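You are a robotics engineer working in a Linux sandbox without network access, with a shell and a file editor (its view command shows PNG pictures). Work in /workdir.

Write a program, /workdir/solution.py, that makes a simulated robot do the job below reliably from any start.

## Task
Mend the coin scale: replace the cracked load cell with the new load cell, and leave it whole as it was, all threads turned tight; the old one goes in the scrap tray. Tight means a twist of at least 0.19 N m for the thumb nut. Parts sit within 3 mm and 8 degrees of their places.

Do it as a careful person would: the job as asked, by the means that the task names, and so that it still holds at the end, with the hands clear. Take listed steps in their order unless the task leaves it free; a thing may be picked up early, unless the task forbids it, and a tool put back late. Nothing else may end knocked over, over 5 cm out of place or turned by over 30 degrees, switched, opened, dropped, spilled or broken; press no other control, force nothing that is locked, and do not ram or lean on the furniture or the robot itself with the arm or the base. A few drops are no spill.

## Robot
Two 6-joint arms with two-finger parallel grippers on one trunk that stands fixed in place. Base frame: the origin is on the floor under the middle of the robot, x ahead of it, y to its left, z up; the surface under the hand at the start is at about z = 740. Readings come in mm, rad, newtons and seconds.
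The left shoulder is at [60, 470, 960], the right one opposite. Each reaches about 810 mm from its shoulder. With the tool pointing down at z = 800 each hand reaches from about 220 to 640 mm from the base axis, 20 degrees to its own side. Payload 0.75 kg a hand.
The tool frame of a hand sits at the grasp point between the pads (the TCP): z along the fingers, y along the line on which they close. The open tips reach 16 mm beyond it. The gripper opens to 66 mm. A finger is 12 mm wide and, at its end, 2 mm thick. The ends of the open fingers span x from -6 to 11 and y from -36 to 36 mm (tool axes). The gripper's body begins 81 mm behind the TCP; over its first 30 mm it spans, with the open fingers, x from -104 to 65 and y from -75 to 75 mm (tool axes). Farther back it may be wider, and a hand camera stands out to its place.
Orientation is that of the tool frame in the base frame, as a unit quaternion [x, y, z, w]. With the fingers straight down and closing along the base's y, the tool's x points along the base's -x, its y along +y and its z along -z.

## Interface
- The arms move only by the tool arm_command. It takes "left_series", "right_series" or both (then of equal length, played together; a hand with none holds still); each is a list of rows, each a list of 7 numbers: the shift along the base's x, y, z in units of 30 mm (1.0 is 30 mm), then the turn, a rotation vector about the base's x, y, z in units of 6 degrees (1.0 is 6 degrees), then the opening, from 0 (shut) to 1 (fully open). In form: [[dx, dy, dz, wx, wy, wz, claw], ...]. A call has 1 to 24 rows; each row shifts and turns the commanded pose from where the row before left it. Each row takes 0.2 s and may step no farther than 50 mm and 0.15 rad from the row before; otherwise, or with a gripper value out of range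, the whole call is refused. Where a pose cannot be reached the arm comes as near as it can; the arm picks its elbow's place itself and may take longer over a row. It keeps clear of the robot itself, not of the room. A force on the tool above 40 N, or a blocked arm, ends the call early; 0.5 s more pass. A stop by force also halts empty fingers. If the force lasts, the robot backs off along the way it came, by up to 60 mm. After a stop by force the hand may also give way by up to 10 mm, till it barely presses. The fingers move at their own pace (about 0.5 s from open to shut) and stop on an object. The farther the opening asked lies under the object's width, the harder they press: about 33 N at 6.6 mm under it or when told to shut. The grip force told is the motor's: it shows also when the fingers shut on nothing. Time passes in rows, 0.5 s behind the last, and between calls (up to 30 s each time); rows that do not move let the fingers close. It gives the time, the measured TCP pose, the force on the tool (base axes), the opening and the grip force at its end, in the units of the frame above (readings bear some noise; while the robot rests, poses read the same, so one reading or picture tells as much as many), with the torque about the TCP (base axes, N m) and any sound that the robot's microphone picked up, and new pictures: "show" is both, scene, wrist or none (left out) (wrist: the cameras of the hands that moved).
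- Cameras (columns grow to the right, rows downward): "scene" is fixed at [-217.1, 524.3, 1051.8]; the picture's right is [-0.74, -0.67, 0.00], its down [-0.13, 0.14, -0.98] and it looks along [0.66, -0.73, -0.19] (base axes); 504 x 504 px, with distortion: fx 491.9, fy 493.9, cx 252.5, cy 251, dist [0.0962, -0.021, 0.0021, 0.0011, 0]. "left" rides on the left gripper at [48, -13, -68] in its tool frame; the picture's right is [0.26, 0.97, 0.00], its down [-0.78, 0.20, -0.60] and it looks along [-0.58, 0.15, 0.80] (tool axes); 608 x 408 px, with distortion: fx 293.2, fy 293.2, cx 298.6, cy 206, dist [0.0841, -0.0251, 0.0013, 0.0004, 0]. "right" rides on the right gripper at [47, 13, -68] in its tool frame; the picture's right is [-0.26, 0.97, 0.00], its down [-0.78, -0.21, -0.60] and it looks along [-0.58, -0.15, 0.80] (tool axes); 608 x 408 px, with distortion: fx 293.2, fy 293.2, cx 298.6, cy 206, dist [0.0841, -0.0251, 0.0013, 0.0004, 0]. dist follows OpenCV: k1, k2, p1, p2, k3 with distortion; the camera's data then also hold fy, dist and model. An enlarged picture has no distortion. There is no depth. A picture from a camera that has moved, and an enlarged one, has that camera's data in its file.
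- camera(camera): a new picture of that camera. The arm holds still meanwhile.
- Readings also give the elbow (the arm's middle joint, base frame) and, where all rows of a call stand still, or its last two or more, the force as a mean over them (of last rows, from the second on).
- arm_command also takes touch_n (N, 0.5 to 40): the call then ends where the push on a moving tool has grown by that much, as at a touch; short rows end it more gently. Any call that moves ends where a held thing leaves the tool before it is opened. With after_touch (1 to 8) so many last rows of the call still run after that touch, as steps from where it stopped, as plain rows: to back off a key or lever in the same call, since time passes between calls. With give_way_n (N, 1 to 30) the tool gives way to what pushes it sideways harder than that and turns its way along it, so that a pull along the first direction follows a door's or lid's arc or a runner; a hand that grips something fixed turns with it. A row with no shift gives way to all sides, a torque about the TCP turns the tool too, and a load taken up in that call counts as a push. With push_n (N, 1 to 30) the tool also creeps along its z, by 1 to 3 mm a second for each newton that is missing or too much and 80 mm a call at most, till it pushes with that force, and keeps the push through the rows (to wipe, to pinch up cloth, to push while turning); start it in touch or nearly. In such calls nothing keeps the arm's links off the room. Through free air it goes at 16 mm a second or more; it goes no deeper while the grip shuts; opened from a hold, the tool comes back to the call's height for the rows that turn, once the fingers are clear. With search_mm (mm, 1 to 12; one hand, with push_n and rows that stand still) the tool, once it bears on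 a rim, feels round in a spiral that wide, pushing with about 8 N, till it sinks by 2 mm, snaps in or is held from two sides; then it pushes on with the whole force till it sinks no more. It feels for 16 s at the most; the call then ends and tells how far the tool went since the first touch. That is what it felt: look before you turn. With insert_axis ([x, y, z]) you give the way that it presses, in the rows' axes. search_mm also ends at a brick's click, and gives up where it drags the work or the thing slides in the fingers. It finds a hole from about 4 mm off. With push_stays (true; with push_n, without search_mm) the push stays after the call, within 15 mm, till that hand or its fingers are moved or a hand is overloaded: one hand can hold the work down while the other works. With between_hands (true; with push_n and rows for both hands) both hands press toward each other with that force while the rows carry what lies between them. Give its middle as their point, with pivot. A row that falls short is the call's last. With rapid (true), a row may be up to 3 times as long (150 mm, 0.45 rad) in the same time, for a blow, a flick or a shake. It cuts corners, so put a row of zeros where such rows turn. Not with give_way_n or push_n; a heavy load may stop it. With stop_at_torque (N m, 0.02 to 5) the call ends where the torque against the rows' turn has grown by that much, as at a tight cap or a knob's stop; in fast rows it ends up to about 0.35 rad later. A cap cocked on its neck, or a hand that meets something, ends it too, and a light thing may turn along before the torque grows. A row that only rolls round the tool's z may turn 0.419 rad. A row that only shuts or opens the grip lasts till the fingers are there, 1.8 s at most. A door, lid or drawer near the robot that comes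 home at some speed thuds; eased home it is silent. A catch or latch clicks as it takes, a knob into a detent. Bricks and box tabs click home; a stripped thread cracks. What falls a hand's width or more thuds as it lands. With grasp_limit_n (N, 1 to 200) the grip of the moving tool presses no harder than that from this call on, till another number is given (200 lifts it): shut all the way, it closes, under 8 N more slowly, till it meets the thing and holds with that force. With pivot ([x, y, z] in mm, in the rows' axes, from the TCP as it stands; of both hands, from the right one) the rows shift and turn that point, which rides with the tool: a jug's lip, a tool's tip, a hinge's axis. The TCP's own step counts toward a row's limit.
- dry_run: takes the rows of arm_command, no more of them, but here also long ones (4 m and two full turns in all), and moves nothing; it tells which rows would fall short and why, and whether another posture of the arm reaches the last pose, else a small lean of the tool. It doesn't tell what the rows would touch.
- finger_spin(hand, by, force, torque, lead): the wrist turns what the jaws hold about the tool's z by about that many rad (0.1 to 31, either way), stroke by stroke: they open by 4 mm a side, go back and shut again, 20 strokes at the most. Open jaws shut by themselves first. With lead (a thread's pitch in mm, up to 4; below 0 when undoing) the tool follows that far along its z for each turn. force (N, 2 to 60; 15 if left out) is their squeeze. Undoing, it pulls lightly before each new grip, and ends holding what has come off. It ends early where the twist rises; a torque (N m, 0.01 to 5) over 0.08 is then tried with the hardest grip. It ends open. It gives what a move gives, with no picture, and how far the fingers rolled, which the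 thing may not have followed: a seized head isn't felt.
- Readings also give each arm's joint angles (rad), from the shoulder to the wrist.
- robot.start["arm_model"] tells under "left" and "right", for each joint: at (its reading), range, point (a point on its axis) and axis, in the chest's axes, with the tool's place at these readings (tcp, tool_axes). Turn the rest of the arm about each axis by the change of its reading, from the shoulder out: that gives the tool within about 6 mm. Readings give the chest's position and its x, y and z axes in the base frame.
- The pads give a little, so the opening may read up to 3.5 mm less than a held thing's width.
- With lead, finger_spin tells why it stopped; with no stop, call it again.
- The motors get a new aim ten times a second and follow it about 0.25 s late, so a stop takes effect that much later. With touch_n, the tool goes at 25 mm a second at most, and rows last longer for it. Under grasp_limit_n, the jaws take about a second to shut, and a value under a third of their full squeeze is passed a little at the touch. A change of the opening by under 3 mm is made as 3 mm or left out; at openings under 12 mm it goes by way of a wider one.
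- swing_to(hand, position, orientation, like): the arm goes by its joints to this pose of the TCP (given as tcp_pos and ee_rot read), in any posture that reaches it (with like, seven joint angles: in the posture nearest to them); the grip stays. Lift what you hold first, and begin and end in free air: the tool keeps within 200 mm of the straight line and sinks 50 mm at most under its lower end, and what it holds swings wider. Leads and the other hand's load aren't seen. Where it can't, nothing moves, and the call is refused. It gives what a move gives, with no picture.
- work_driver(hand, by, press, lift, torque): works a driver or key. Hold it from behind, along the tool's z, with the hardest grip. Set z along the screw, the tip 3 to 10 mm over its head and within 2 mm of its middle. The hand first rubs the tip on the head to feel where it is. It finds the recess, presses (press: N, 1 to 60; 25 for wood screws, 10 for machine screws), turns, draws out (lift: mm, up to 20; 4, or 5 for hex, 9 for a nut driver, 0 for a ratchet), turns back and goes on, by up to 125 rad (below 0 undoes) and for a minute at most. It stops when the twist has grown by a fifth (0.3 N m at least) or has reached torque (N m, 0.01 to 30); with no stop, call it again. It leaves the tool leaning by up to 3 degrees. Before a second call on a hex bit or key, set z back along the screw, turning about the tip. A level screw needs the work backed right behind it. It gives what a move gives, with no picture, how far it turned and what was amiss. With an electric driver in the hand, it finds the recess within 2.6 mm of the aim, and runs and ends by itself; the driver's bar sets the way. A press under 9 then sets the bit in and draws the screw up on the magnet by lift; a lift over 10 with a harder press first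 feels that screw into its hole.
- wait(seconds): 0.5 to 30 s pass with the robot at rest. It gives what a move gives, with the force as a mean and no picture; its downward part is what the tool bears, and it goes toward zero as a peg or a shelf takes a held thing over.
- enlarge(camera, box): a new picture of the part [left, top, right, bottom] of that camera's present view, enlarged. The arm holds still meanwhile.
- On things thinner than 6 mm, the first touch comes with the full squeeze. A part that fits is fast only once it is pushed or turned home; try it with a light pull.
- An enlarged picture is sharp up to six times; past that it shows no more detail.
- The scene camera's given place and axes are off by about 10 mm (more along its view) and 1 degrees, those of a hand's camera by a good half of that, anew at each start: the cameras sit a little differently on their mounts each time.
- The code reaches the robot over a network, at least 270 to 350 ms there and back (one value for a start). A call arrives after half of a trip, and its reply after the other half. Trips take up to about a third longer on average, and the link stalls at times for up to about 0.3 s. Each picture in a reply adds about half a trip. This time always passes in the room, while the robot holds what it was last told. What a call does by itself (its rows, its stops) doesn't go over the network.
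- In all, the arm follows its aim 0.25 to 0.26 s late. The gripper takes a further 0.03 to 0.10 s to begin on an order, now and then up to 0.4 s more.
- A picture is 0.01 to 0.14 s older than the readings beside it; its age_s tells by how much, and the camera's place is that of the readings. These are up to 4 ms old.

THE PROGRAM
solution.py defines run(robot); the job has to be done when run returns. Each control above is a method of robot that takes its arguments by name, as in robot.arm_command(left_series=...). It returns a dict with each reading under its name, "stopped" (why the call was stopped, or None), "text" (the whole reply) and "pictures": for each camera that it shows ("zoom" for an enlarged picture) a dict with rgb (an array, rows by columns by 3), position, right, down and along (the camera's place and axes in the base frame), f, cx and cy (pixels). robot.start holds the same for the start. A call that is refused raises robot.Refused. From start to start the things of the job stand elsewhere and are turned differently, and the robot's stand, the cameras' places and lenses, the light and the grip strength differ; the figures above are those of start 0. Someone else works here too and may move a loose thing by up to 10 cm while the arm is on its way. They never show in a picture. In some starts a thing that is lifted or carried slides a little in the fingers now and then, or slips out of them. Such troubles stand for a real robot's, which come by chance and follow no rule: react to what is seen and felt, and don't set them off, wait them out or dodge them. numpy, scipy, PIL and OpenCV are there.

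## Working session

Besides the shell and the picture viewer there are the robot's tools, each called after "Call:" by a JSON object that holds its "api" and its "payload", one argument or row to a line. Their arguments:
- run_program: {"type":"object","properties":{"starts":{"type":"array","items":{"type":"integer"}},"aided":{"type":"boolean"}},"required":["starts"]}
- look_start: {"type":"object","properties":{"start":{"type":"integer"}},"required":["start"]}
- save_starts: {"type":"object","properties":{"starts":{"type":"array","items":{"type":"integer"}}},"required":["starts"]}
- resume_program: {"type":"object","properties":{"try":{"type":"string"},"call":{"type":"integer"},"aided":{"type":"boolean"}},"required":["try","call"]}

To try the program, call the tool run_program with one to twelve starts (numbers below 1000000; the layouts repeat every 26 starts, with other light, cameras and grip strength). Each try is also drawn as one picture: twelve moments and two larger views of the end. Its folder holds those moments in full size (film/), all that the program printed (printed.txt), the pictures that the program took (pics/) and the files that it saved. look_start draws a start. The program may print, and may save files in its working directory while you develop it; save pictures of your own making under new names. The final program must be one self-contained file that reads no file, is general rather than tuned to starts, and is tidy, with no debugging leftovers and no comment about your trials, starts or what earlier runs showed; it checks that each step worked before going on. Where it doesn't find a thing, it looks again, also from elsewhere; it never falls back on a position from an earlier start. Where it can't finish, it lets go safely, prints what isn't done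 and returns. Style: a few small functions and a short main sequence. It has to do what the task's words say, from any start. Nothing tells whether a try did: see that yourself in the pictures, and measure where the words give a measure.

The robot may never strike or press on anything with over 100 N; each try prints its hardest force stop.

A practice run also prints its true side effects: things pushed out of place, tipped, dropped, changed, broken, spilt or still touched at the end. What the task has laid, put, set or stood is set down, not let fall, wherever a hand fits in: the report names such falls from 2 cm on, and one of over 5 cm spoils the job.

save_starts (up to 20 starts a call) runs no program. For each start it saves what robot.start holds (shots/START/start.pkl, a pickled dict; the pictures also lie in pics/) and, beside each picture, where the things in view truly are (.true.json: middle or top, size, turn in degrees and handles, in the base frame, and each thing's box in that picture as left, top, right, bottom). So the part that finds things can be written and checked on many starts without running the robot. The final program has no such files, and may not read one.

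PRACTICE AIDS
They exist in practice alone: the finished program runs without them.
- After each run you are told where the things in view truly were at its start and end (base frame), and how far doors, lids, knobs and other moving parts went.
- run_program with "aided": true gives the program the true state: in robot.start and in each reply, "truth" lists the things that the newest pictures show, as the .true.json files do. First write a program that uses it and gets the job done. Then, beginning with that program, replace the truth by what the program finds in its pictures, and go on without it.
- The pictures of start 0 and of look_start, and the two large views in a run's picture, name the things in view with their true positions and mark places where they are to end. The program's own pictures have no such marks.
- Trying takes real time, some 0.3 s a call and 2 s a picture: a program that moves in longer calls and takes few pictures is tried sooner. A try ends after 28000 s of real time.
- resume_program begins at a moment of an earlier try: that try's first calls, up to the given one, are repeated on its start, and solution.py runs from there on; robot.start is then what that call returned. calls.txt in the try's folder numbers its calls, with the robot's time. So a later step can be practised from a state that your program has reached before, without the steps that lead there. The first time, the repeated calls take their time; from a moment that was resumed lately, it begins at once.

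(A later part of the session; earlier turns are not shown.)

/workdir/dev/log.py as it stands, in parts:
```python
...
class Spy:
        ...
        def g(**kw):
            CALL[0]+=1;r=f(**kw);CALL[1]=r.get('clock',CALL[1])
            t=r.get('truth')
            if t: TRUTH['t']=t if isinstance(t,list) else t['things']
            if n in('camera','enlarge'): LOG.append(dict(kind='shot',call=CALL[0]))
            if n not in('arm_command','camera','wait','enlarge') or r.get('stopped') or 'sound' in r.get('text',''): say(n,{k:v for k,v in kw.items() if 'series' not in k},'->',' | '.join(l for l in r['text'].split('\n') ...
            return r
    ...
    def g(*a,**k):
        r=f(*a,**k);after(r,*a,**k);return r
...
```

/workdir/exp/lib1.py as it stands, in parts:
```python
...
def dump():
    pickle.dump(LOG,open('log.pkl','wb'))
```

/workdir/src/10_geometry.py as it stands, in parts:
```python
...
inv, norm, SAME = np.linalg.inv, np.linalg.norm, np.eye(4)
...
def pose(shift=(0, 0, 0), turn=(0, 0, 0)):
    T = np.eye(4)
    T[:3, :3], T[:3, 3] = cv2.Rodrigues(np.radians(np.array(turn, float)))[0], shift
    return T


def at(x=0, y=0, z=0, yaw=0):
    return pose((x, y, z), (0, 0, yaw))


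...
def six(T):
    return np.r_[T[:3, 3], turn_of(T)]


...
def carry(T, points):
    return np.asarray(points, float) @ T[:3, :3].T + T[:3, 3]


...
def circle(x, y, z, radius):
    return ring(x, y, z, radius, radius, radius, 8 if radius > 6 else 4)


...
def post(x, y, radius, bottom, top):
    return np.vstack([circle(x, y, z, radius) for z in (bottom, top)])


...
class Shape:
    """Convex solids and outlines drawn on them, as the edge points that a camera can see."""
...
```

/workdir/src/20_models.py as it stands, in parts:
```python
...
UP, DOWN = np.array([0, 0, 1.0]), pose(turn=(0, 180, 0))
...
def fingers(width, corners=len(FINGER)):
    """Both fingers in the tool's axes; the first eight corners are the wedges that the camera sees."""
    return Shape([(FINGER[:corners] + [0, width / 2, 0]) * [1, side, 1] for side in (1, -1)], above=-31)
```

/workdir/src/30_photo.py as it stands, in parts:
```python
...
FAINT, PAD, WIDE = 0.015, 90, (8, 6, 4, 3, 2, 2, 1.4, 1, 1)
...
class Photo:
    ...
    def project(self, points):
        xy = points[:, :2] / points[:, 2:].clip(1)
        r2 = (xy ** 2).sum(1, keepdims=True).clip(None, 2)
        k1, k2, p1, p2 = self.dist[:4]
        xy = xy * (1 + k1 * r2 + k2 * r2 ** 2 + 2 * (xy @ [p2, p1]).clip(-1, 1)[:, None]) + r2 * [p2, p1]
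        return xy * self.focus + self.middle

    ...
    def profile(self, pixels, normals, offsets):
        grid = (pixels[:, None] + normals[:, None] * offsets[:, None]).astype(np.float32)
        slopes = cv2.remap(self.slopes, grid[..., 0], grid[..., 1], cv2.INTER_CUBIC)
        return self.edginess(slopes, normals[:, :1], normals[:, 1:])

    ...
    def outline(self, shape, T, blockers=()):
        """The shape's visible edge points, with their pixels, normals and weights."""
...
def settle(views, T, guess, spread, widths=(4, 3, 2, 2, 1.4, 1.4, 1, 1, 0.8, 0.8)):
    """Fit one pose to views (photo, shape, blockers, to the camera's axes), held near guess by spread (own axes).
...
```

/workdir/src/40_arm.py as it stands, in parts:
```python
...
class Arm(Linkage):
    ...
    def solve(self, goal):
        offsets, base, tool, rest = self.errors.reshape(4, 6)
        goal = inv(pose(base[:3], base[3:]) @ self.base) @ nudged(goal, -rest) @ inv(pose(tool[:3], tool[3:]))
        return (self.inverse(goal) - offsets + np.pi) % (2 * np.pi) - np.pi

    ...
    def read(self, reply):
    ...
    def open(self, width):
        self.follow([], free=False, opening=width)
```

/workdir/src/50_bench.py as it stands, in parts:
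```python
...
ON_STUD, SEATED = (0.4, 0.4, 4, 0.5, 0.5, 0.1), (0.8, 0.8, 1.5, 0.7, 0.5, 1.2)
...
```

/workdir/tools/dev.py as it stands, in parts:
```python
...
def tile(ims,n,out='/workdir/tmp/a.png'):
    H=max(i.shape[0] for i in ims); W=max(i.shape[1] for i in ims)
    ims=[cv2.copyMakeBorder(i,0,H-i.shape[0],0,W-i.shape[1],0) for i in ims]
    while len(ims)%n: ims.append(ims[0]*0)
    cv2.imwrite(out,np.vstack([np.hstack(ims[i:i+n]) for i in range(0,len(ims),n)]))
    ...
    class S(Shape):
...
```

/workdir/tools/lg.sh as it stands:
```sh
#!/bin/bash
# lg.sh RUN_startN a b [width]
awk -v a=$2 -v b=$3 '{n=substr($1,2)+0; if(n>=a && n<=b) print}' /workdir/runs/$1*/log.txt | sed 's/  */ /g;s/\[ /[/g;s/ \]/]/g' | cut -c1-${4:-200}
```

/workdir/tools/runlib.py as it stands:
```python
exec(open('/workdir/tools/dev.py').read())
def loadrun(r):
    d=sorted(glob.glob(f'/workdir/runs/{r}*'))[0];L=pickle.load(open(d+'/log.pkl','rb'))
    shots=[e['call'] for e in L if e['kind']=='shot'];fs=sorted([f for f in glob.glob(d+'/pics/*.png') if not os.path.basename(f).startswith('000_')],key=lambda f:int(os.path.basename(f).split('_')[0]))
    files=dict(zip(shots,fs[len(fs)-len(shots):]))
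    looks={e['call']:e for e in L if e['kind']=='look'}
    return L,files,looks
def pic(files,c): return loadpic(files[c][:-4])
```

```bash
cd /workdir && tools/lg.sh 025_start61 250 290 175 | grep -v 'scale left' ; tools/lg.sh 025_start61 262 288 175 | grep 'scale left' | cut -c1-90
```

```text
[250 547s] move left 12 to [40.99 193.27 46.53] err [0.61 -1.17 1.31 -0.37 -0.12 0.19] bend 1.04 F [0.6 -0.6 2.5] M [0.04 0.05 -0.04] w 40.3 
[251 547s] scale not seen, share 0.00 0
[251 547s] spot thumb nut True share 0.80 n 116 moved [0.07 0.55 0.17 0.1 -0.54 -2.] at [42.98 196.6 -0.11 0.11 -0.54 48.]
[252 549s] move left 2 to [40.16 193.36 35.97] err [0.94 -0.59 0.88 -0.26 -0.26 0.04] bend 1.06 F [-2.7 3.1 1.5] M [-0.01 0.03 0.07] w 40.3 
[253 549s] scale not seen, share 0.00 0
[253 549s] spot thumb nut True share 0.79 n 116 moved [-0.19 -0.31 1.5 0.2 -0.5 -1.58] at [43.07 196.26 1.39 0.21 -0.49 46.42]
[254 551s] move left 2 to [40.18 193.1 22.77] err [-0.26 -0.48 -0.9 0.03 0.03 0.04] bend 1.07 F [-4.6 4.2 1.3] M [0.05 0.02 0.1] w 40.3 
[255 552s] open left 0 -> 24.1 32.9 F [-3. 1.9 -0.7] M [-0.07 -0.03 -0.03] at [39.75 192.93 22.02]
[256 554s] move left 4 to [39.75 192.93 37.02] err [-0.69 0.29 -2.42 0.19 0.39 -0.2] bend 1.06 F [0.1 -0.5 -3.1] M [-0.08 -0.03 0.] w 24.1 
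[257 554s] scale not seen, share 0.00 0
[257 554s] spot thumb nut held True share 0.72 n 95 moved [0.7 -0.3 -1.25 0.83 4.16 -0.27] at [40.73 194.47 14.6 -0.09 3.8 46.21]
[258 558s] move left 11 to [24.94 70.59 101.62] err [-1.27 -0.19 -1.7 -0.22 0.06 -0.03] bend 0.52 F [-6. 9.9 -0.1] M [-0.09 -0.06 0.01] w 24.1 
[259 558s] spot thumb nut held True share 0.66 n 95 moved [-0.07 -0.41 0.1 0.65 0.31 -0.26] at [27.06 71.66 79.72 -0.13 0.55 30.06]
[260 560s] move left 3 to [24.76 70.61 91.7] err [0.05 -0.82 1.93 -0.21 -0.25 0.12] bend 0.53 F [-3.6 5.4 0.7] M [0.05 0.14 0.] w 24.1 
[261 560s] spot thumb nut held True share 0.66 n 96 moved [0.07 -0.47 -0.14 0.64 0.08 -0.27] at [27.93 71.02 73.69 -0.22 0.06 30.08]
[262 562s] move left 1 to [24.83 70.7 93.48] err [-0.41 -0.05 -0.11 -0.03 0.17 -0.03] bend 0.53 F [-4.4 5.4 -0.9] M [-0.11 0.02 0.03] w 24.1 
[263 562s] spot thumb nut held True share 0.67 n 97 moved [0.06 -0.51 -0.06 0.69 -0.07 -0.29] at [27.6 71.81 73.73 0.06 0.01 29.96]
[264 562s] spot thumb nut held True share 0.65 n 97 moved [-0.07 -0.46 0.05 0.78 0.11 -0.34] at [27.7 71.82 73.75 -0.05 0.14 29.96]
[264 562s] OVER thumb nut depth 3 [-0.3 -0.18 8.95 -0.11 0.1 -0.04]
[265 565s] move left 4 to [24.59 70.51 82.55] err [-0.74 -1.34 3.55 -0.26 -0.32 -0.2] bend 0.53 F [-0.8 -0.7 5.7] M [0.1 0.13 0.] w 24.1 
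[266 565s] spot thumb nut held True share 0.67 n 105 moved [-0.15 -0.64 -1.03 0.49 4.25 -0.16] at [25.02 69.35 67.33 0.21 4.29 29.73]
[266 565s] OVER thumb nut depth 3 [-2.98 -2.65 2.53 -1.95 3.82 -0.27]
[267 570s] move left 16 to [24.39 70.44 82.53] err [-1.18 -1.57 3.72 -0.13 0.1 -0.25] bend 0.53 F [-6.5 6.7 2.5] M [-0.12 -0.03 0.04] w 24.1 
[268 570s] spot thumb nut held True share 0.70 n 103 moved [-0.14 -0.54 -0.04 0.61 0.26 -0.33] at [24.98 69.37 67.36 0.21 4.23 29.67]
[268 570s] OVER thumb nut depth 3 [-3.02 -2.63 2.56 -1.92 3.77 -0.33]
[269 574s] move left 16 to [24.32 70.33 82.54] err [-0.98 -1.45 3.43 -0.12 -0.05 0.04] bend 0.52 F [-3.2 2.7 4.1] M [-0.23 -0.17 0.06] w 24.1 
[270 574s] spot thumb nut held True share 0.69 n 105 moved [-0.25 -0.6 -0.06 0.4 0.34 -0.16] at [25.16 69.44 67.24 0.6 4.06 29.94]
[270 574s] OVER thumb nut depth 3 [-2.84 -2.56 2.44 -1.51 3.82 -0.06]
[271 577s] move left 3 to [23.27 68.82 98.5] err [-0.49 0.58 -2.1 0.06 0.24 -0.06] bend 0.51 F [0. -0.1 -3.7] M [-0.09 0.03 0.06] w 24.1 
[272 577s] spot thumb nut held True share 0.69 n 105 moved [0.24 -0.55 -0.14 0.92 -0.31 -0.5] at [25.45 69.45 78.32 0.16 3.93 29.7]
[273 579s] move left 4 to [25.08 71.03 90.2] err [-1.41 -1.97 -1.65 0. 0.27 -0.01] bend 0.54 F [-5.6 9. 0.5] M [-0.06 0.05 -0.04] w 24.1 
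[274 579s] spot thumb nut held True share 0.65 n 105 moved [-0.16 -0.55 0.11 1.28 0.02 -0.69] at [26.67 69.98 69.56 -0.23 0.15 29.99]
[275 582s] move left 5 to [24.95 70.87 90.33] err [-0.88 -0.47 0.21 0.13 0.04 -0.39] bend 0.54 F [-4.6 6.1 0.7] M [-0.01 0.07 0.06] w 24.1 
[276 583s] move left 1 to [24.84 70.84 90.54] err [-0.21 -0.62 -0.67 -0.24 0.1 -0.09] bend 0.54 F [3.9 -4.3 -0.1] M [0.04 0.09 -0.01] w 24.1 
[277 584s] move left 1 to [24.84 70.85 89.88] err [-0.4 -0.09 -0.02 -0.05 0.15 -0.01] bend 0.54 F [-3.3 3.9 -0.3] M [-0.04 -0.01 -0.04] w 24.1 
[278 584s] spot thumb nut held True share 0.70 n 103 moved [-0.03 -0.47 0.13 0.9 -0.23 -0.42] at [27.22 72.47 71.16 0.37 -0.28 29.88]
[279 585s] move left 1 to [24.81 70.65 89.76] err [-0.63 0.48 0.26 0.21 0.26 -0.08] bend 0.54 F [-2.6 3.9 0.5] M [0.02 0.11 0.03] w 24.1 
[280 586s] move left 1 to [24.82 70.64 90.03] err [-0.61 0.36 0.25 0.15 0.19 -0.06] bend 0.54 F [-4.7 7.4 -1.5] M [-0.09 0.01 -0.07] w 24.1 
[281 587s] move left 1 to [24.81 70.64 90.28] err [-0.53 0.17 0.21 0.09 0.19 -0.06] bend 0.54 F [-4.3 6.8 -0.7] M [-0.05 0.04 -0.05] w 24.1 
[282 587s] spot thumb nut held True share 0.68 n 102 moved [-0.07 -0.42 0.11 0.77 0.16 -0.43] at [27.81 72.09 71.85 0.4 -0.13 29.95]
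[283 587s] spot thumb nut held True share 0.66 n 103 moved [-0.08 -0.45 0.12 1.13 -0.09 -0.63] at [28.06 71.97 71.81 0.03 -0.28 29.97]
[283 587s] OVER thumb nut depth 3 [0.06 -0.03 7.01 0.16 -0.23 -0.03]
[284 590s] move left 4 to [24.72 70.52 81.51] err [0.56 -0.5 7.27 -0.39 -0.71 0.31] bend 0.54 F [-4.4 6.1 6.6] M [0.05 0.07 -0.03] w 24.1 
[285 590s] spot thumb nut held True share 0.65 n 101 moved [-0.45 -0.26 0.68 0.87 -0.24 -0.45] at [29.15 72.15 69.85 -0.08 -0.94 30.26]
[285 590s] OVER thumb nut depth 3 [1.15 0.15 5.05 0.4 -0.85 0.26]
[286 595s] move left 16 to [24.61 70.48 81.51] err [-1.56 -2.47 4.05 -0.42 -0.29 -0.11] bend 0.55 F [-5.9 8.2 1.] M [-0.14 -0.05 0.04] w 24.1 
[287 595s] spot thumb nut held True share 0.73 n 96 moved [-1.12 0.01 1.88 0.49 0.41 -0.25] at [28.21 71.42 65.37 0.45 -0.36 29.79]
[287 595s] OVER thumb nut depth 3 [0.21 -0.58 0.57 0.57 -0.09 -0.21]
[288 601s] move left 19 to [30.19 75.7 82.53] err [1.42 0.06 3.17 -0.56 -0.24 -0.04] bend 0.56 F [-9.4 6.7 3.7] M [0.02 -0.16 0.1] w 24.1 
[288 601s] SWING -150 step 8 down 3.0 -> yaw 239.9 off [1.55 0.21 -0.52 -0.59 -0.37 0.]
[289 604s] move left 13 to [24.45 69.95 85.7] err [-0.33 0.5 -0.91 -0.21 -0.12 -0.09] bend 0.56 F [-5.8 8.8 0.3] M [-0.04 0. -0.06] w 38.1 {'opening': np.float64(38.0)} 
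[289 604s] SWING 150 step 12 down 0.0 -> yaw 389.9 off [-0.32 0.49 -1.42 -0.21 -0.12 0.]
[290 604s] spot thumb nut True share 0.73 n 118 moved [0.22 -0.37 -0.03 -0.12 0.16 -0.] at [28.21 71.62 64.77 -0.12 0.16 -0.]
[290 604s] HEIGHT 5.97 True yaw 389.9138714964926
[263 562s] scale left share 0.70 miss [0.14 -0.08 0.16 0. 0.05 0.04] sd [0.18 0.3 0.22 0.3
[264 562s] scale left share 0.72 miss [0.15 -0.05 0.1 -0.03 0.06 0.05] sd [0.18 0.29 0.22 
[266 565s] scale left share 0.71 miss [-0.55 -0.13 0.24 -0.03 -0.04 0.03] sd [0.14 0.24 0.
[268 570s] scale left share 0.68 miss [0.06 0.09 -0.06 -0.06 0.01 0.02] sd [0.15 0.24 0.19
[270 574s] scale left share 0.70 miss [-0.1 -0.11 -0.04 0.11 -0.01 0.12] sd [0.14 0.23 0.1
[272 577s] scale left share 0.69 miss [0.93 -0.46 0.7 -0.06 0.03 -0.3] sd [0.2 0.32 0.23 0
[274 579s] scale left share 0.69 miss [-0.05 -0.2 -0.47 0.23 -0.11 0.04] sd [0.15 0.24 0.1
[278 584s] scale left share 0.69 miss [-0.31 0.4 -0.12 -0.19 0.14 -0.07] sd [0.16 0.25 0.1
[282 587s] scale left share 0.67 miss [0.46 -0.26 0.05 0.04 0.04 0.03] sd [0.16 0.26 0.19 
[283 587s] scale left share 0.65 miss [0.01 -0.26 0.06 0.31 -0.12 0.05] sd [0.16 0.26 0.19
[285 590s] scale left share 0.68 miss [-0.24 -0.01 0.14 0.17 -0.04 0.1] sd [0.15 0.25 0.18
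[287 595s] scale left share 0.69 miss [-0.15 0.13 -0.04 -0.11 0.25 0.] sd [0.14 0.22 0.17 
```

```bash
cd /workdir && K=2.0 N=3 CROP=150,40,450,310 python3 tools/show.py 025_start61 264 266 272 283 285 287
```

```text
(no output)
```

View /workdir/tmp/a.png

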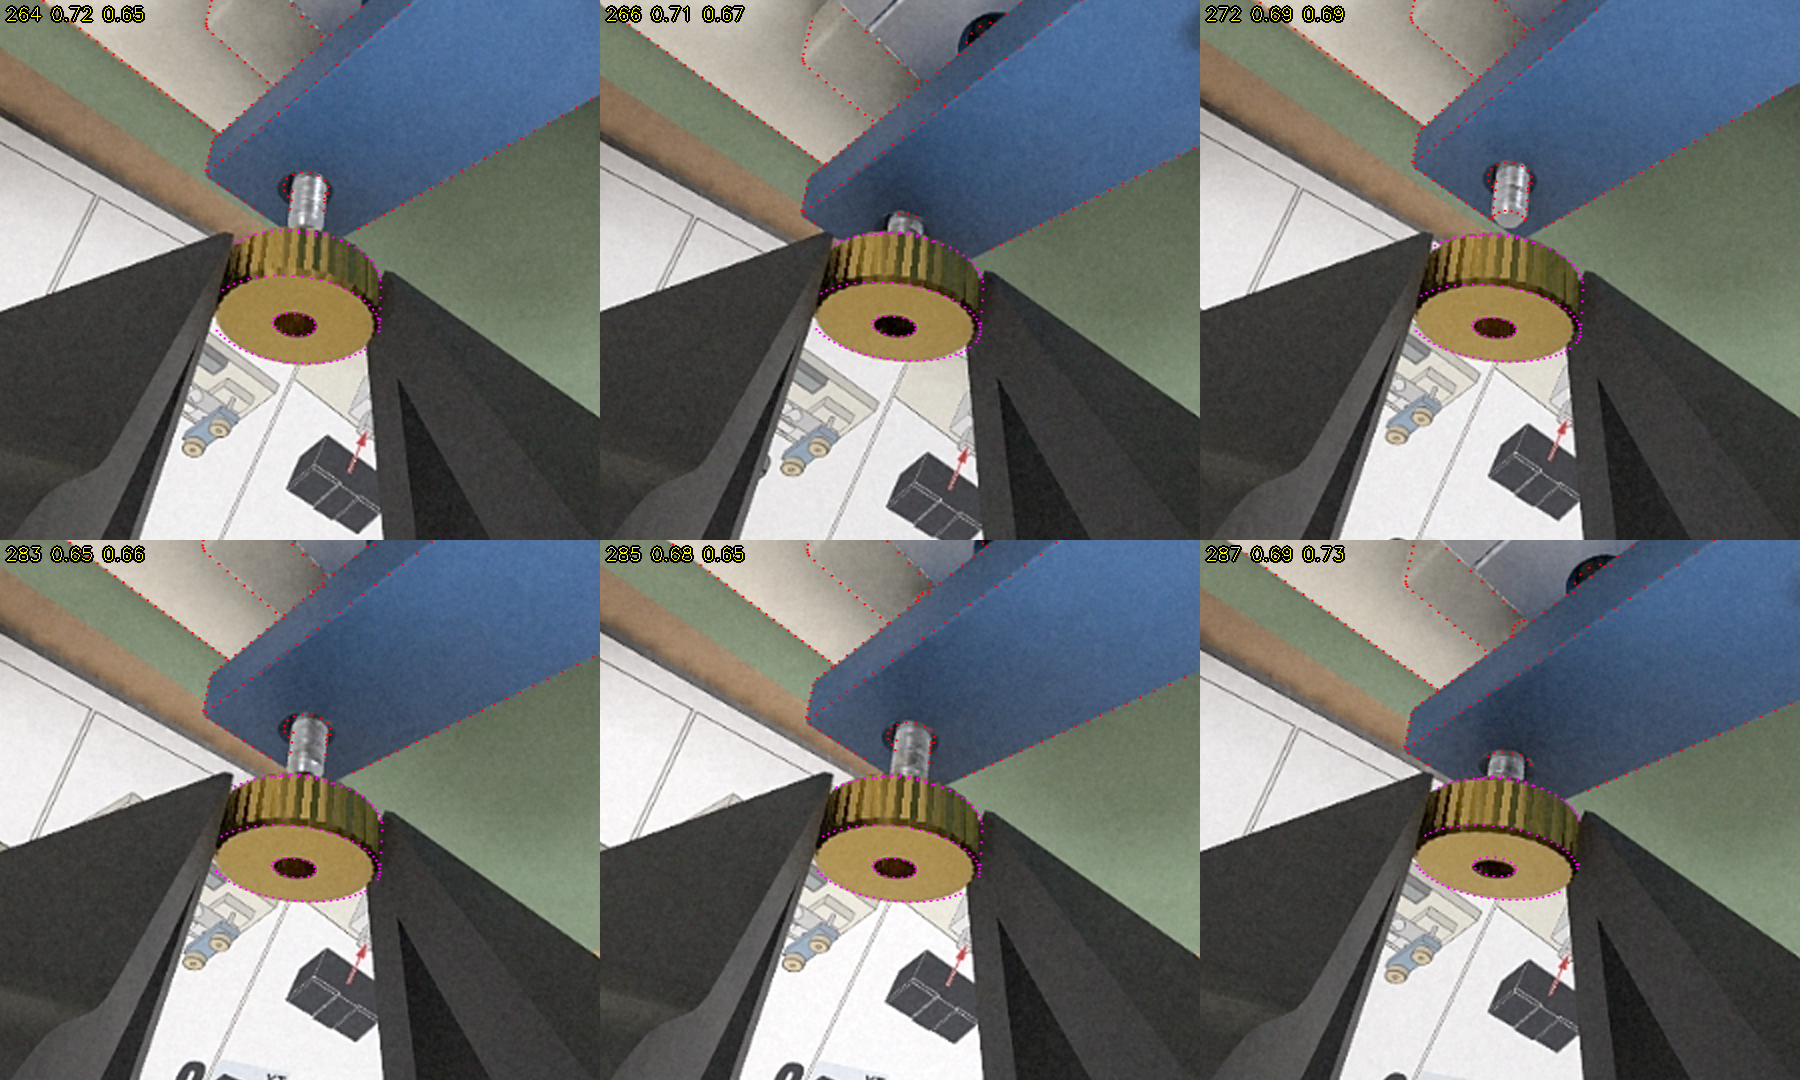

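```bash
cd /workdir && RAW=1 K=6 N=3 CROP=250,125,355,230 python3 tools/show.py 025_start52 353 355 363 && cp tmp/a.png tmp/a1.png && RAW=1 K=6 N=3 CROP=245,135,350,240 python3 tools/show.py 025_start61 257 266 287 && python3 -c "
import cv2,numpy as np
cv2.imwrite('/workdir/tmp/a.png',np.vstack([cv2.imread('/workdir/tmp/a1.png'),cv2.imread('/workdir/tmp/a.png')]))"
```

```text
(no output)
```

View /workdir/tmp/a.png

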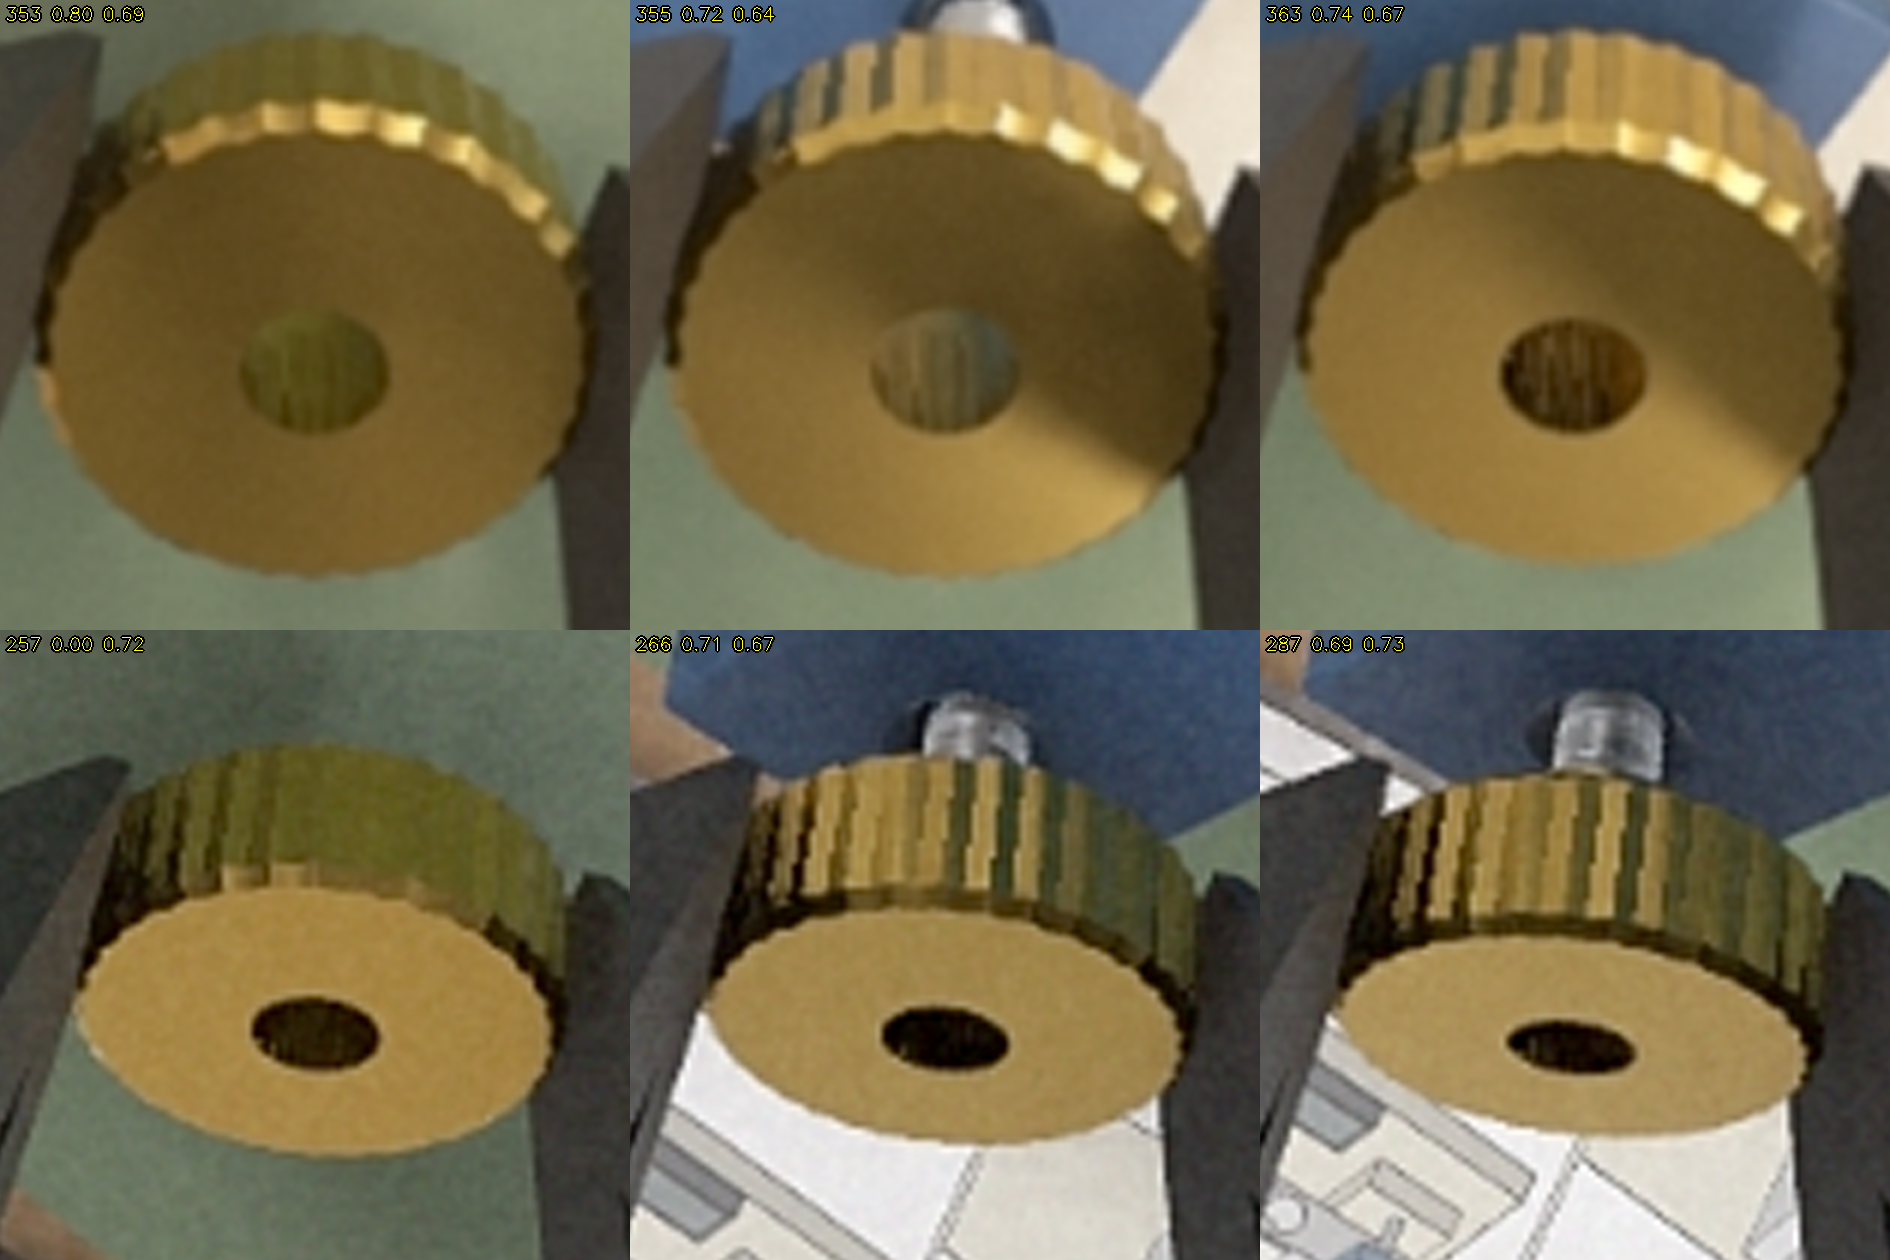

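```bash
cd /workdir && export OMP_NUM_THREADS=1; cat > tmp/nutfit.py <<'E'
exec(open('/workdir/tools/runlib.py').read())
import random
random.seed(1)
D=[]
for n in range(52,64):
    L,files,looks=loadrun(f'025_start{n}')
    c=[e for e in L if e['kind']=='fit' and 'spread' in e and tuple(e['spread'])==ON_STUD and e['share']>0.6]
    for e in random.sample(c,7):
        lk=looks[e['call']];ph=pic(files,e['call']);V=lk['view']
        T=e['T']@at(z=-6.15)
        P=inv(V)@T;P=at(np.sign(P[0,3])*28,72,P[2,3])
        D.append([ph,V@P,[(fingers(round(lk['width'])),lk['mount'],1.0)],V@P,n,e['call']])
pickle.dump(None,open('/tmp/x','wb'))
def model(p):
    R,rt,zc,zb,rb=p
    return Shape([np.vstack([post(0,0,R,zb,zc),circle(0,0,12.3,rt)]),post(0,0,6.8,0,zb)],[(circle(0,0,12.3,rb),UP),(circle(0,0,0,3.4),-UP)])
def derivs(pts,p):
    R,rt,zc,zb,rb=p;r=norm(pts[:,:2],axis=1);rad=np.c_[pts[:,:2]/r[:,None],0*r];up=np.tile(UP,(len(r),1));z=pts[:,2]
    top=z>12.29
    return [rad*((r>10)&~top)[:,None],rad*(top&(r>10))[:,None],up*((abs(z-zc)<.01))[:,None],up*((abs(z-zb)<.01)&(r>10))[:,None],rad*(top&(r<5))[:,None]]
p=np.array([12.9,12.2,11.3,4.6,3.4])
for it in range(9):
    sh=model(p);A=np.eye(5)*1e-3;b=np.zeros(5);S=[];O=[]
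    for d in D:
        ph,T,bl,G=d[:4];spread=np.array((0.5,0.5,4,1,1,0.1))
        T,share,_=settle([(ph,sh,bl,SAME)],T,G,spread,(2,1.4,1,.8,.8) if it<2 else (1,.8,.8));d[1]=T;S.append(share)
        pts,px,nr,w=ph.outline(sh,T,bl);width=0.9
        off=np.arange(-4,4.1,.5);e=ph.profile(px,nr,off);be,h,af=e[:,:-2],e[:,1:-1],e[:,2:]
        wh=off[1:-1]+.25*(af-be)/(2*h-be-af).clip(1e-6);lk=((h>be)&(h>=af))*h**2/(h**2+FAINT**2)*np.exp(-.5*(wh/width).clip(-9,9)**2);tot=lk.sum(1);miss=(lk*wh.clip(-99,99)).sum(1)/(tot+1e-9);W=w*tot/(tot+.1)
        J=np.column_stack([((ph.project(carry(T@pose(s[:3],s[3:]),pts))-px)*nr).sum(1)*100 for s in .01*np.eye(6)]+[((ph.project(carry(T,pts+.01*dv))-px)*nr).sum(1)*100 for dv in derivs(pts,p)])
        H=J.T@(J*W[:,None]);g=J.T@(W*miss);H[:6,:6]+=np.diag(1/spread**2);g[:6]+=six(inv(T)@G)/spread**2
        K=H[6:,:6]@inv(H[:6,:6]);A+=H[6:,6:]-K@H[:6,6:];b+=g[6:]-K@g[:6]
    p=p+np.linalg.solve(A,b)*1.3;print(it,p.round(2),np.mean(S).round(3),np.sqrt(np.diag(inv(A))).round(2),flush=True)
E
timeout 550 python3 tmp/nutfit.py
```

```text
0 [12.93 12.25 11.24  3.9   3.43] 0.747 [0.01 0.01 0.04 0.03 0.01]
1 [12.91 12.17 11.11  3.85  3.41] 0.767 [0.01 0.01 0.04 0.02 0.01]
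2 [12.92 12.14 11.04  3.85  3.41] 0.768 [0.01 0.01 0.05 0.02 0.01]
3 [12.92 12.13 11.02  3.85  3.41] 0.769 [0.01 0.01 0.05 0.03 0.01]
4 [12.93 12.12 11.01  3.85  3.41] 0.771 [0.01 0.01 0.05 0.02 0.01]
5 [12.92 12.12 11.02  3.85  3.41] 0.771 [0.01 0.01 0.05 0.03 0.01]
6 [12.92 12.12 11.02  3.85  3.41] 0.772 [0.01 0.01 0.05 0.03 0.01]
7 [12.92 12.12 11.02  3.85  3.41] 0.772 [0.01 0.01 0.05 0.03 0.01]
8 [12.93 12.12 11.03  3.86  3.41] 0.772 [0.01 0.01 0.05 0.03 0.01]
```

```bash
cd /workdir && tools/lg.sh 025_start54 126 178 210 | grep -v 'scale ' | grep -v '^\S* \S* *hunt' | cut -c1-210
```

```text
[126 296s] spot thumb nut True share 0.74 n 116 moved [0.04 0.34 -0.57 0.01 -0.34 -0.] at [-27.93 72.34 64.72 0.01 -0.34 -0.]
[126 296s] HEIGHT 5.92 True yaw 330.20193047369787
[127 301s] move right 14 to [-27.62 69.22 84.71] err [-0.02 -0.84 3.47 0.02 -0.57 -0.45] bend 0.74 F [-9.3 -6.8 2.4] M [-0.02 0.03 -0.06] w 24.2 {'opening': 0} 
[127 301s] SWING 126 step 9 down 1.5 -> yaw 455.7 off [0.07 -0.73 2.33 0.06 -0.6 0.]
[128 301s] spot thumb nut True share 0.71 n 86 moved [0.25 0.08 0.34 0.05 -0.25 -0.] at [-27.73 72.09 65.06 0.05 -0.25 -0.]
[128 301s] HEIGHT 6.26 True yaw 455.71747497244195
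[129 303s] move right 4 to [-27.42 68.48 103.2] err [0.08 -0.89 2.6 -0.09 -0.35 -0.15] bend 0.73 F [1.3 0.6 -2.8] M [0.04 -0.01 0.04] w 24.2 
[130 303s] spot thumb nut held True share 0.69 n 86 moved [-0.25 0.06 0.43 -0.03 -0.18 -0.08] at [-27.24 71.47 82.36 -0.94 -0.05 95.62]
[131 307s] arm_command {} -> right joints allow a turn about the tool's z of: [3.665, -2.443] | stopped in row 11 (right hand): the held thing left the tool; the commanded pose is now the measured one
[131 307s] move right 17 to [49.07 -162.82 53.45] err [-26.17 77.8 35.07 -0.73 -0.18 17.24] bend 1.17 F [-0.2 0.9 -1.4] M [0.05 -0.06 -0.02] w 0.0 stopped in row 11 (right hand): the held thing left the tool; t
[131 307s] TROUBLE the thumb nut is not in the fingers ['set_down', 'hover', 'travel', 'check_move', 'check_grip', 'lose', '_tr1']
[132 309s] move right 3 to [22.89 -85.02 118.51] err [1.63 -0.45 0.11 -0.2 -0.11 -0.37] bend 1.13 F [1.1 -1.5 -3.3] M [0.02 -0.04 0.05] w 10.1 {'opening': 10.0} 
[133 314s] move right 17 to [55.74 -81.77 175.74] err [0.37 -0.77 -0.09 -0.19 -0.24 -0.07] bend 0.78 F [-8.3 -4.6 -1.3] M [0. -0.06 -0.07] w 65.9 
[135 318s] move right 13 to [24.54 -112.88 175.46] err [-0.17 1.1 -1.25 0.16 0.35 0.4] bend 0.72 F [-8.5 -4.9 -1.8] M [0.06 -0.04 0.08] w 65.9 
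[137 322s] move right 12 to [-6.6 -81.82 175.66] err [-1.28 -1.54 -6.48 -0.27 0.48 0.06] bend 0.73 F [3.4 2.6 -0.3] M [0.03 -0.07 0.05] w 65.9 
[138 322s] discover thumb nut True merit 1.12 3 views [31.27 -54.34 28.07 174.42 -0. 153.16] up [-0. 0.1 -1.] truth []
[139 330s] move right 18 to [32.91 -56.42 79.58] err [0.1 -1.78 -1.07 -0.16 0.25 -0.07] bend 0.73 F [1.8 0.1 0.8] M [0. 0.03 -0.03] w 65.9 
[141 335s] move right 18 to [28.81 -53.74 79.75] err [0.76 0.01 -0.33 -0.05 -0.39 0.23] bend 0.44 F [0.9 0.5 1.8] M [-0.03 0. 0.08] w 65.9 
[143 340s] move right 15 to [31.32 -50.93 80.04] err [-0.36 0.39 -0.38 0.03 0.02 -0.03] bend 0.90 F [-1. -0.3 1.4] M [-0.08 0.01 0.1] w 65.9 
[144 340s] discover thumb nut True merit 1.11 3 views [31.33 -53.55 28.63 179.66 -0. 27.19] up [-0. 0.01 -1.] truth []
[144 340s] ROUTE thumb nut right tilts 54 35 up [-0. 0. -1.] [0. 1. 0.] grip at [-0. 9.83 -5.45] x [-0. 0.57 0.82] from [31.33 -53.55 28.63 179.66 -0. 27.19] to [-140. 153.85 13. 90. -0. 180.] half
[146 366s] move right 36 to [35.71 -61.96 61.02] err [0.43 -1.03 -1.42 -0.34 -0.16 0.11] bend 0.63 F [-7. -1.2 2.8] M [-0.07 0.1 0.04] w 40.2 
[147 366s] spot thumb nut True share 0.63 n 158 moved [-0.17 -0.81 -0.25 -0.91 -0.19 -3.88] at [31.33 -52.85 28.38 -178.93 7.23 27.94]
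[148 368s] move right 3 to [35.18 -62.09 49.72] err [1.3 -1.3 0.46 -0.18 -0.07 0.] bend 0.72 F [-6.9 -1.6 2.6] M [-0.07 0.06 0.04] w 40.2 
[149 368s] spot thumb nut True share 0.65 n 159 moved [-0.1 0.22 0.31 -1.18 -0.3 0.25] at [31.46 -53.09 28.69 -178.66 -6.79 19.21]
[150 371s] move right 3 to [35.37 -62.22 34.06] err [0.59 -1.14 -2.22 -0.26 0.05 0.18] bend 0.70 F [-8.5 -1.7 2.7] M [-0.05 -0.08 0.] w 40.2 
[151 373s] move right 5 to [35.41 -62.21 33.98] err [0.44 -0.57 -1.32 -0.01 -0.27 -0.01] bend 0.71 F [-8.8 -0.9 2.4] M [-0.04 -0.08 0.03] w 40.2 
[152 374s] open right 0 -> 24.6 33.4 F [1.6 -0.1 -0.4] M [-0.04 0.03 -0.06] at [36.12 -62.59 32.79]
[153 376s] move right 4 to [36.08 -62.6 47.87] err [-0.23 -0.32 -0.98 -0.1 -0.22 -0.02] bend 0.73 F [10.6 3. -4.6] M [0.07 -0.04 0.03] w 24.6 
[154 376s] spot thumb nut held True share 0.69 n 143 moved [2.12 0.45 -1.63 -0.31 0.19 0.13] at [32.43 -55.98 43.2 -173.63 -44.23 -4.98]
[156 386s] move right 42 to [-140.89 148.87 50.43] err [-0.1 -0.06 2.63 -0.09 -0.22 0.45] bend 1.27 F [2.3 2.5 -3.8] M [0.03 -0.12 0.04] w 24.6 
[157 386s] spot thumb nut held True share 0.62 n 125 moved [-0.12 0.49 -1.02 -0.42 6.38 0.25] at [-140.49 154.13 46.53 83.55 0.74 179.98]
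[158 389s] move right 7 to [-140.48 149.31 17.1] err [1.78 4.09 7.82 0.85 -0.32 -0.24] bend 1.17 F [-4.8 -6.6 7.9] M [0.05 0.06 0.02] w 24.6 
[159 392s] move right 4 to [-138.66 153.4 60.81] err [1.49 0.73 1.77 -0.02 -0.25 -0.17] bend 1.16 F [-0.1 -0.7 -4.4] M [0.09 -0.06 0.] w 37.4 {'opening': np.float64(38.0)} 
[160 392s] spot thumb nut True share 0.62 n 129 moved [5.97 1.57 -1.34 0.61 0.06 1.22] at [-144.01 156.53 16.7 90.61 0.59 -179.39]
[160 392s] ROUTE thumb nut left tilts 45 45 up [-0. 1. -0.] [0. 0. 1.] grip at [-0. 11.61 14.64] x [-0. -0.71 0.71] from [-144.01 156.53 16.7 90.61 0.59 -179.39] to [-124. 24. 0. 0. 0. 60.] half
[162 405s] move right 38 to [-192.52 -349.02 221.] err [-1.39 -0.64 -2.62 0.07 -0.16 0.06] bend 2.00 F [0.2 0.1 -2.6] M [0.04 -0.04 -0.1] w 37.4 
[164 415s] move left 41 to [-144.57 171.28 63.32] err [0.17 0.13 -0.25 -0.04 -0.29 -0.31] bend 1.65 F [-3.4 4.2 2.4] M [0.02 0.03 -0.03] w 39.8 
[165 415s] spot thumb nut True share 0.71 n 97 moved [1.04 0.85 -2.94 0.92 -0.01 -1.75] at [-145.23 155.67 13.79 90.92 0.59 178.86]
[166 416s] move left 2 to [-145.28 170.48 49.41] err [-0.95 -0.49 0.49 -0.07 -0.03 -0.23] bend 1.64 F [-3.4 2.7 1.8] M [0.02 0.01 0.] w 39.8 
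[167 416s] spot thumb nut True share 0.72 n 114 moved [0.25 0.48 0.07 1.07 0.01 0.45] at [-145.44 155.19 13.87 91.07 0.58 179.32]
[168 419s] move left 4 to [-145.48 170.03 25.23] err [-0.62 -0.15 1.44 0.25 0.07 -0.45] bend 1.63 F [-3.9 2.7 2.4] M [0. 0.05 -0.03] w 39.8 
[169 420s] open left 0 -> 24.6 32.9 F [-0.6 1.4 -0.5] M [-0.03 -0.01 -0.03] at [-146.11 169.74 26.69]
[170 422s] move left 4 to [-146.13 169.73 41.71] err [-0.1 0.62 -1.47 0.04 -0.22 0.02] bend 1.64 F [3.9 -4.7 -4.4] M [0.01 -0.09 0.] w 24.6 
[171 422s] spot thumb nut held True share 0.79 n 100 moved [0.08 -0.04 -0.4 -0.35 -1.18 -0.49] at [-146.26 155.91 27.92 92.2 0.78 179.09]
[173 432s] move left 38 to [-135.25 30.39 44.02] err [0.17 -0.34 0.94 -0.38 0.39 0.25] bend 1.05 F [-0.4 0.8 1.6] M [0.11 0.02 0.01] w 24.6 
[174 432s] spot thumb nut held True share 0.80 n 97 moved [-1.9 0.21 3.86 -0.36 1.88 -0.24] at [-123.76 22.35 26.87 -1.28 0.16 59.38]
[175 435s] move left 5 to [-136.21 31.29 15.05] err [-1.49 -0.82 0.47 -0.26 0.06 -0.02] bend 1.02 F [-3.5 7.7 3.] M [0.1 -0.03 0.] w 24.6 
[176 437s] move left 3 to [-137.72 30.42 37.23] err [0.28 -1.12 1.23 -0.37 -0.12 -0.06] bend 1.03 F [2.4 -7.7 -4.9] M [-0.04 0. 0.] w 32.8 {'opening': np.float64(33.0)} 
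[177 437s] spot thumb nut True share 0.79 n 110 moved [-1.08 -0.87 -1.54 -0.38 0.09 -0.74] at [-125.26 21.72 -4.04 -0.38 0.09 59.27]
[177 437s] TROUBLE the thumb nut does not lie as it did ['put_aside', 'bring', 'set_down', 'lower', 'spot_lying', 'lose', '_tr1']
[178 440s] move left 3 to [-137.56 29.26 68.6] err [-0.31 0.14 0.78 -0.14 0.2 0.15] bend 1.04 F [2.8 -6.7 -3.8] M [-0.06 0.03 -0.01] w 42.5 {'opening': 42.8} 
```

```bash
cd /workdir && K=3 N=3 CROP=210,100,400,270 python3 tools/show.py 025_start54 140 144 149 154 160 167
```

```text
(no output)
```

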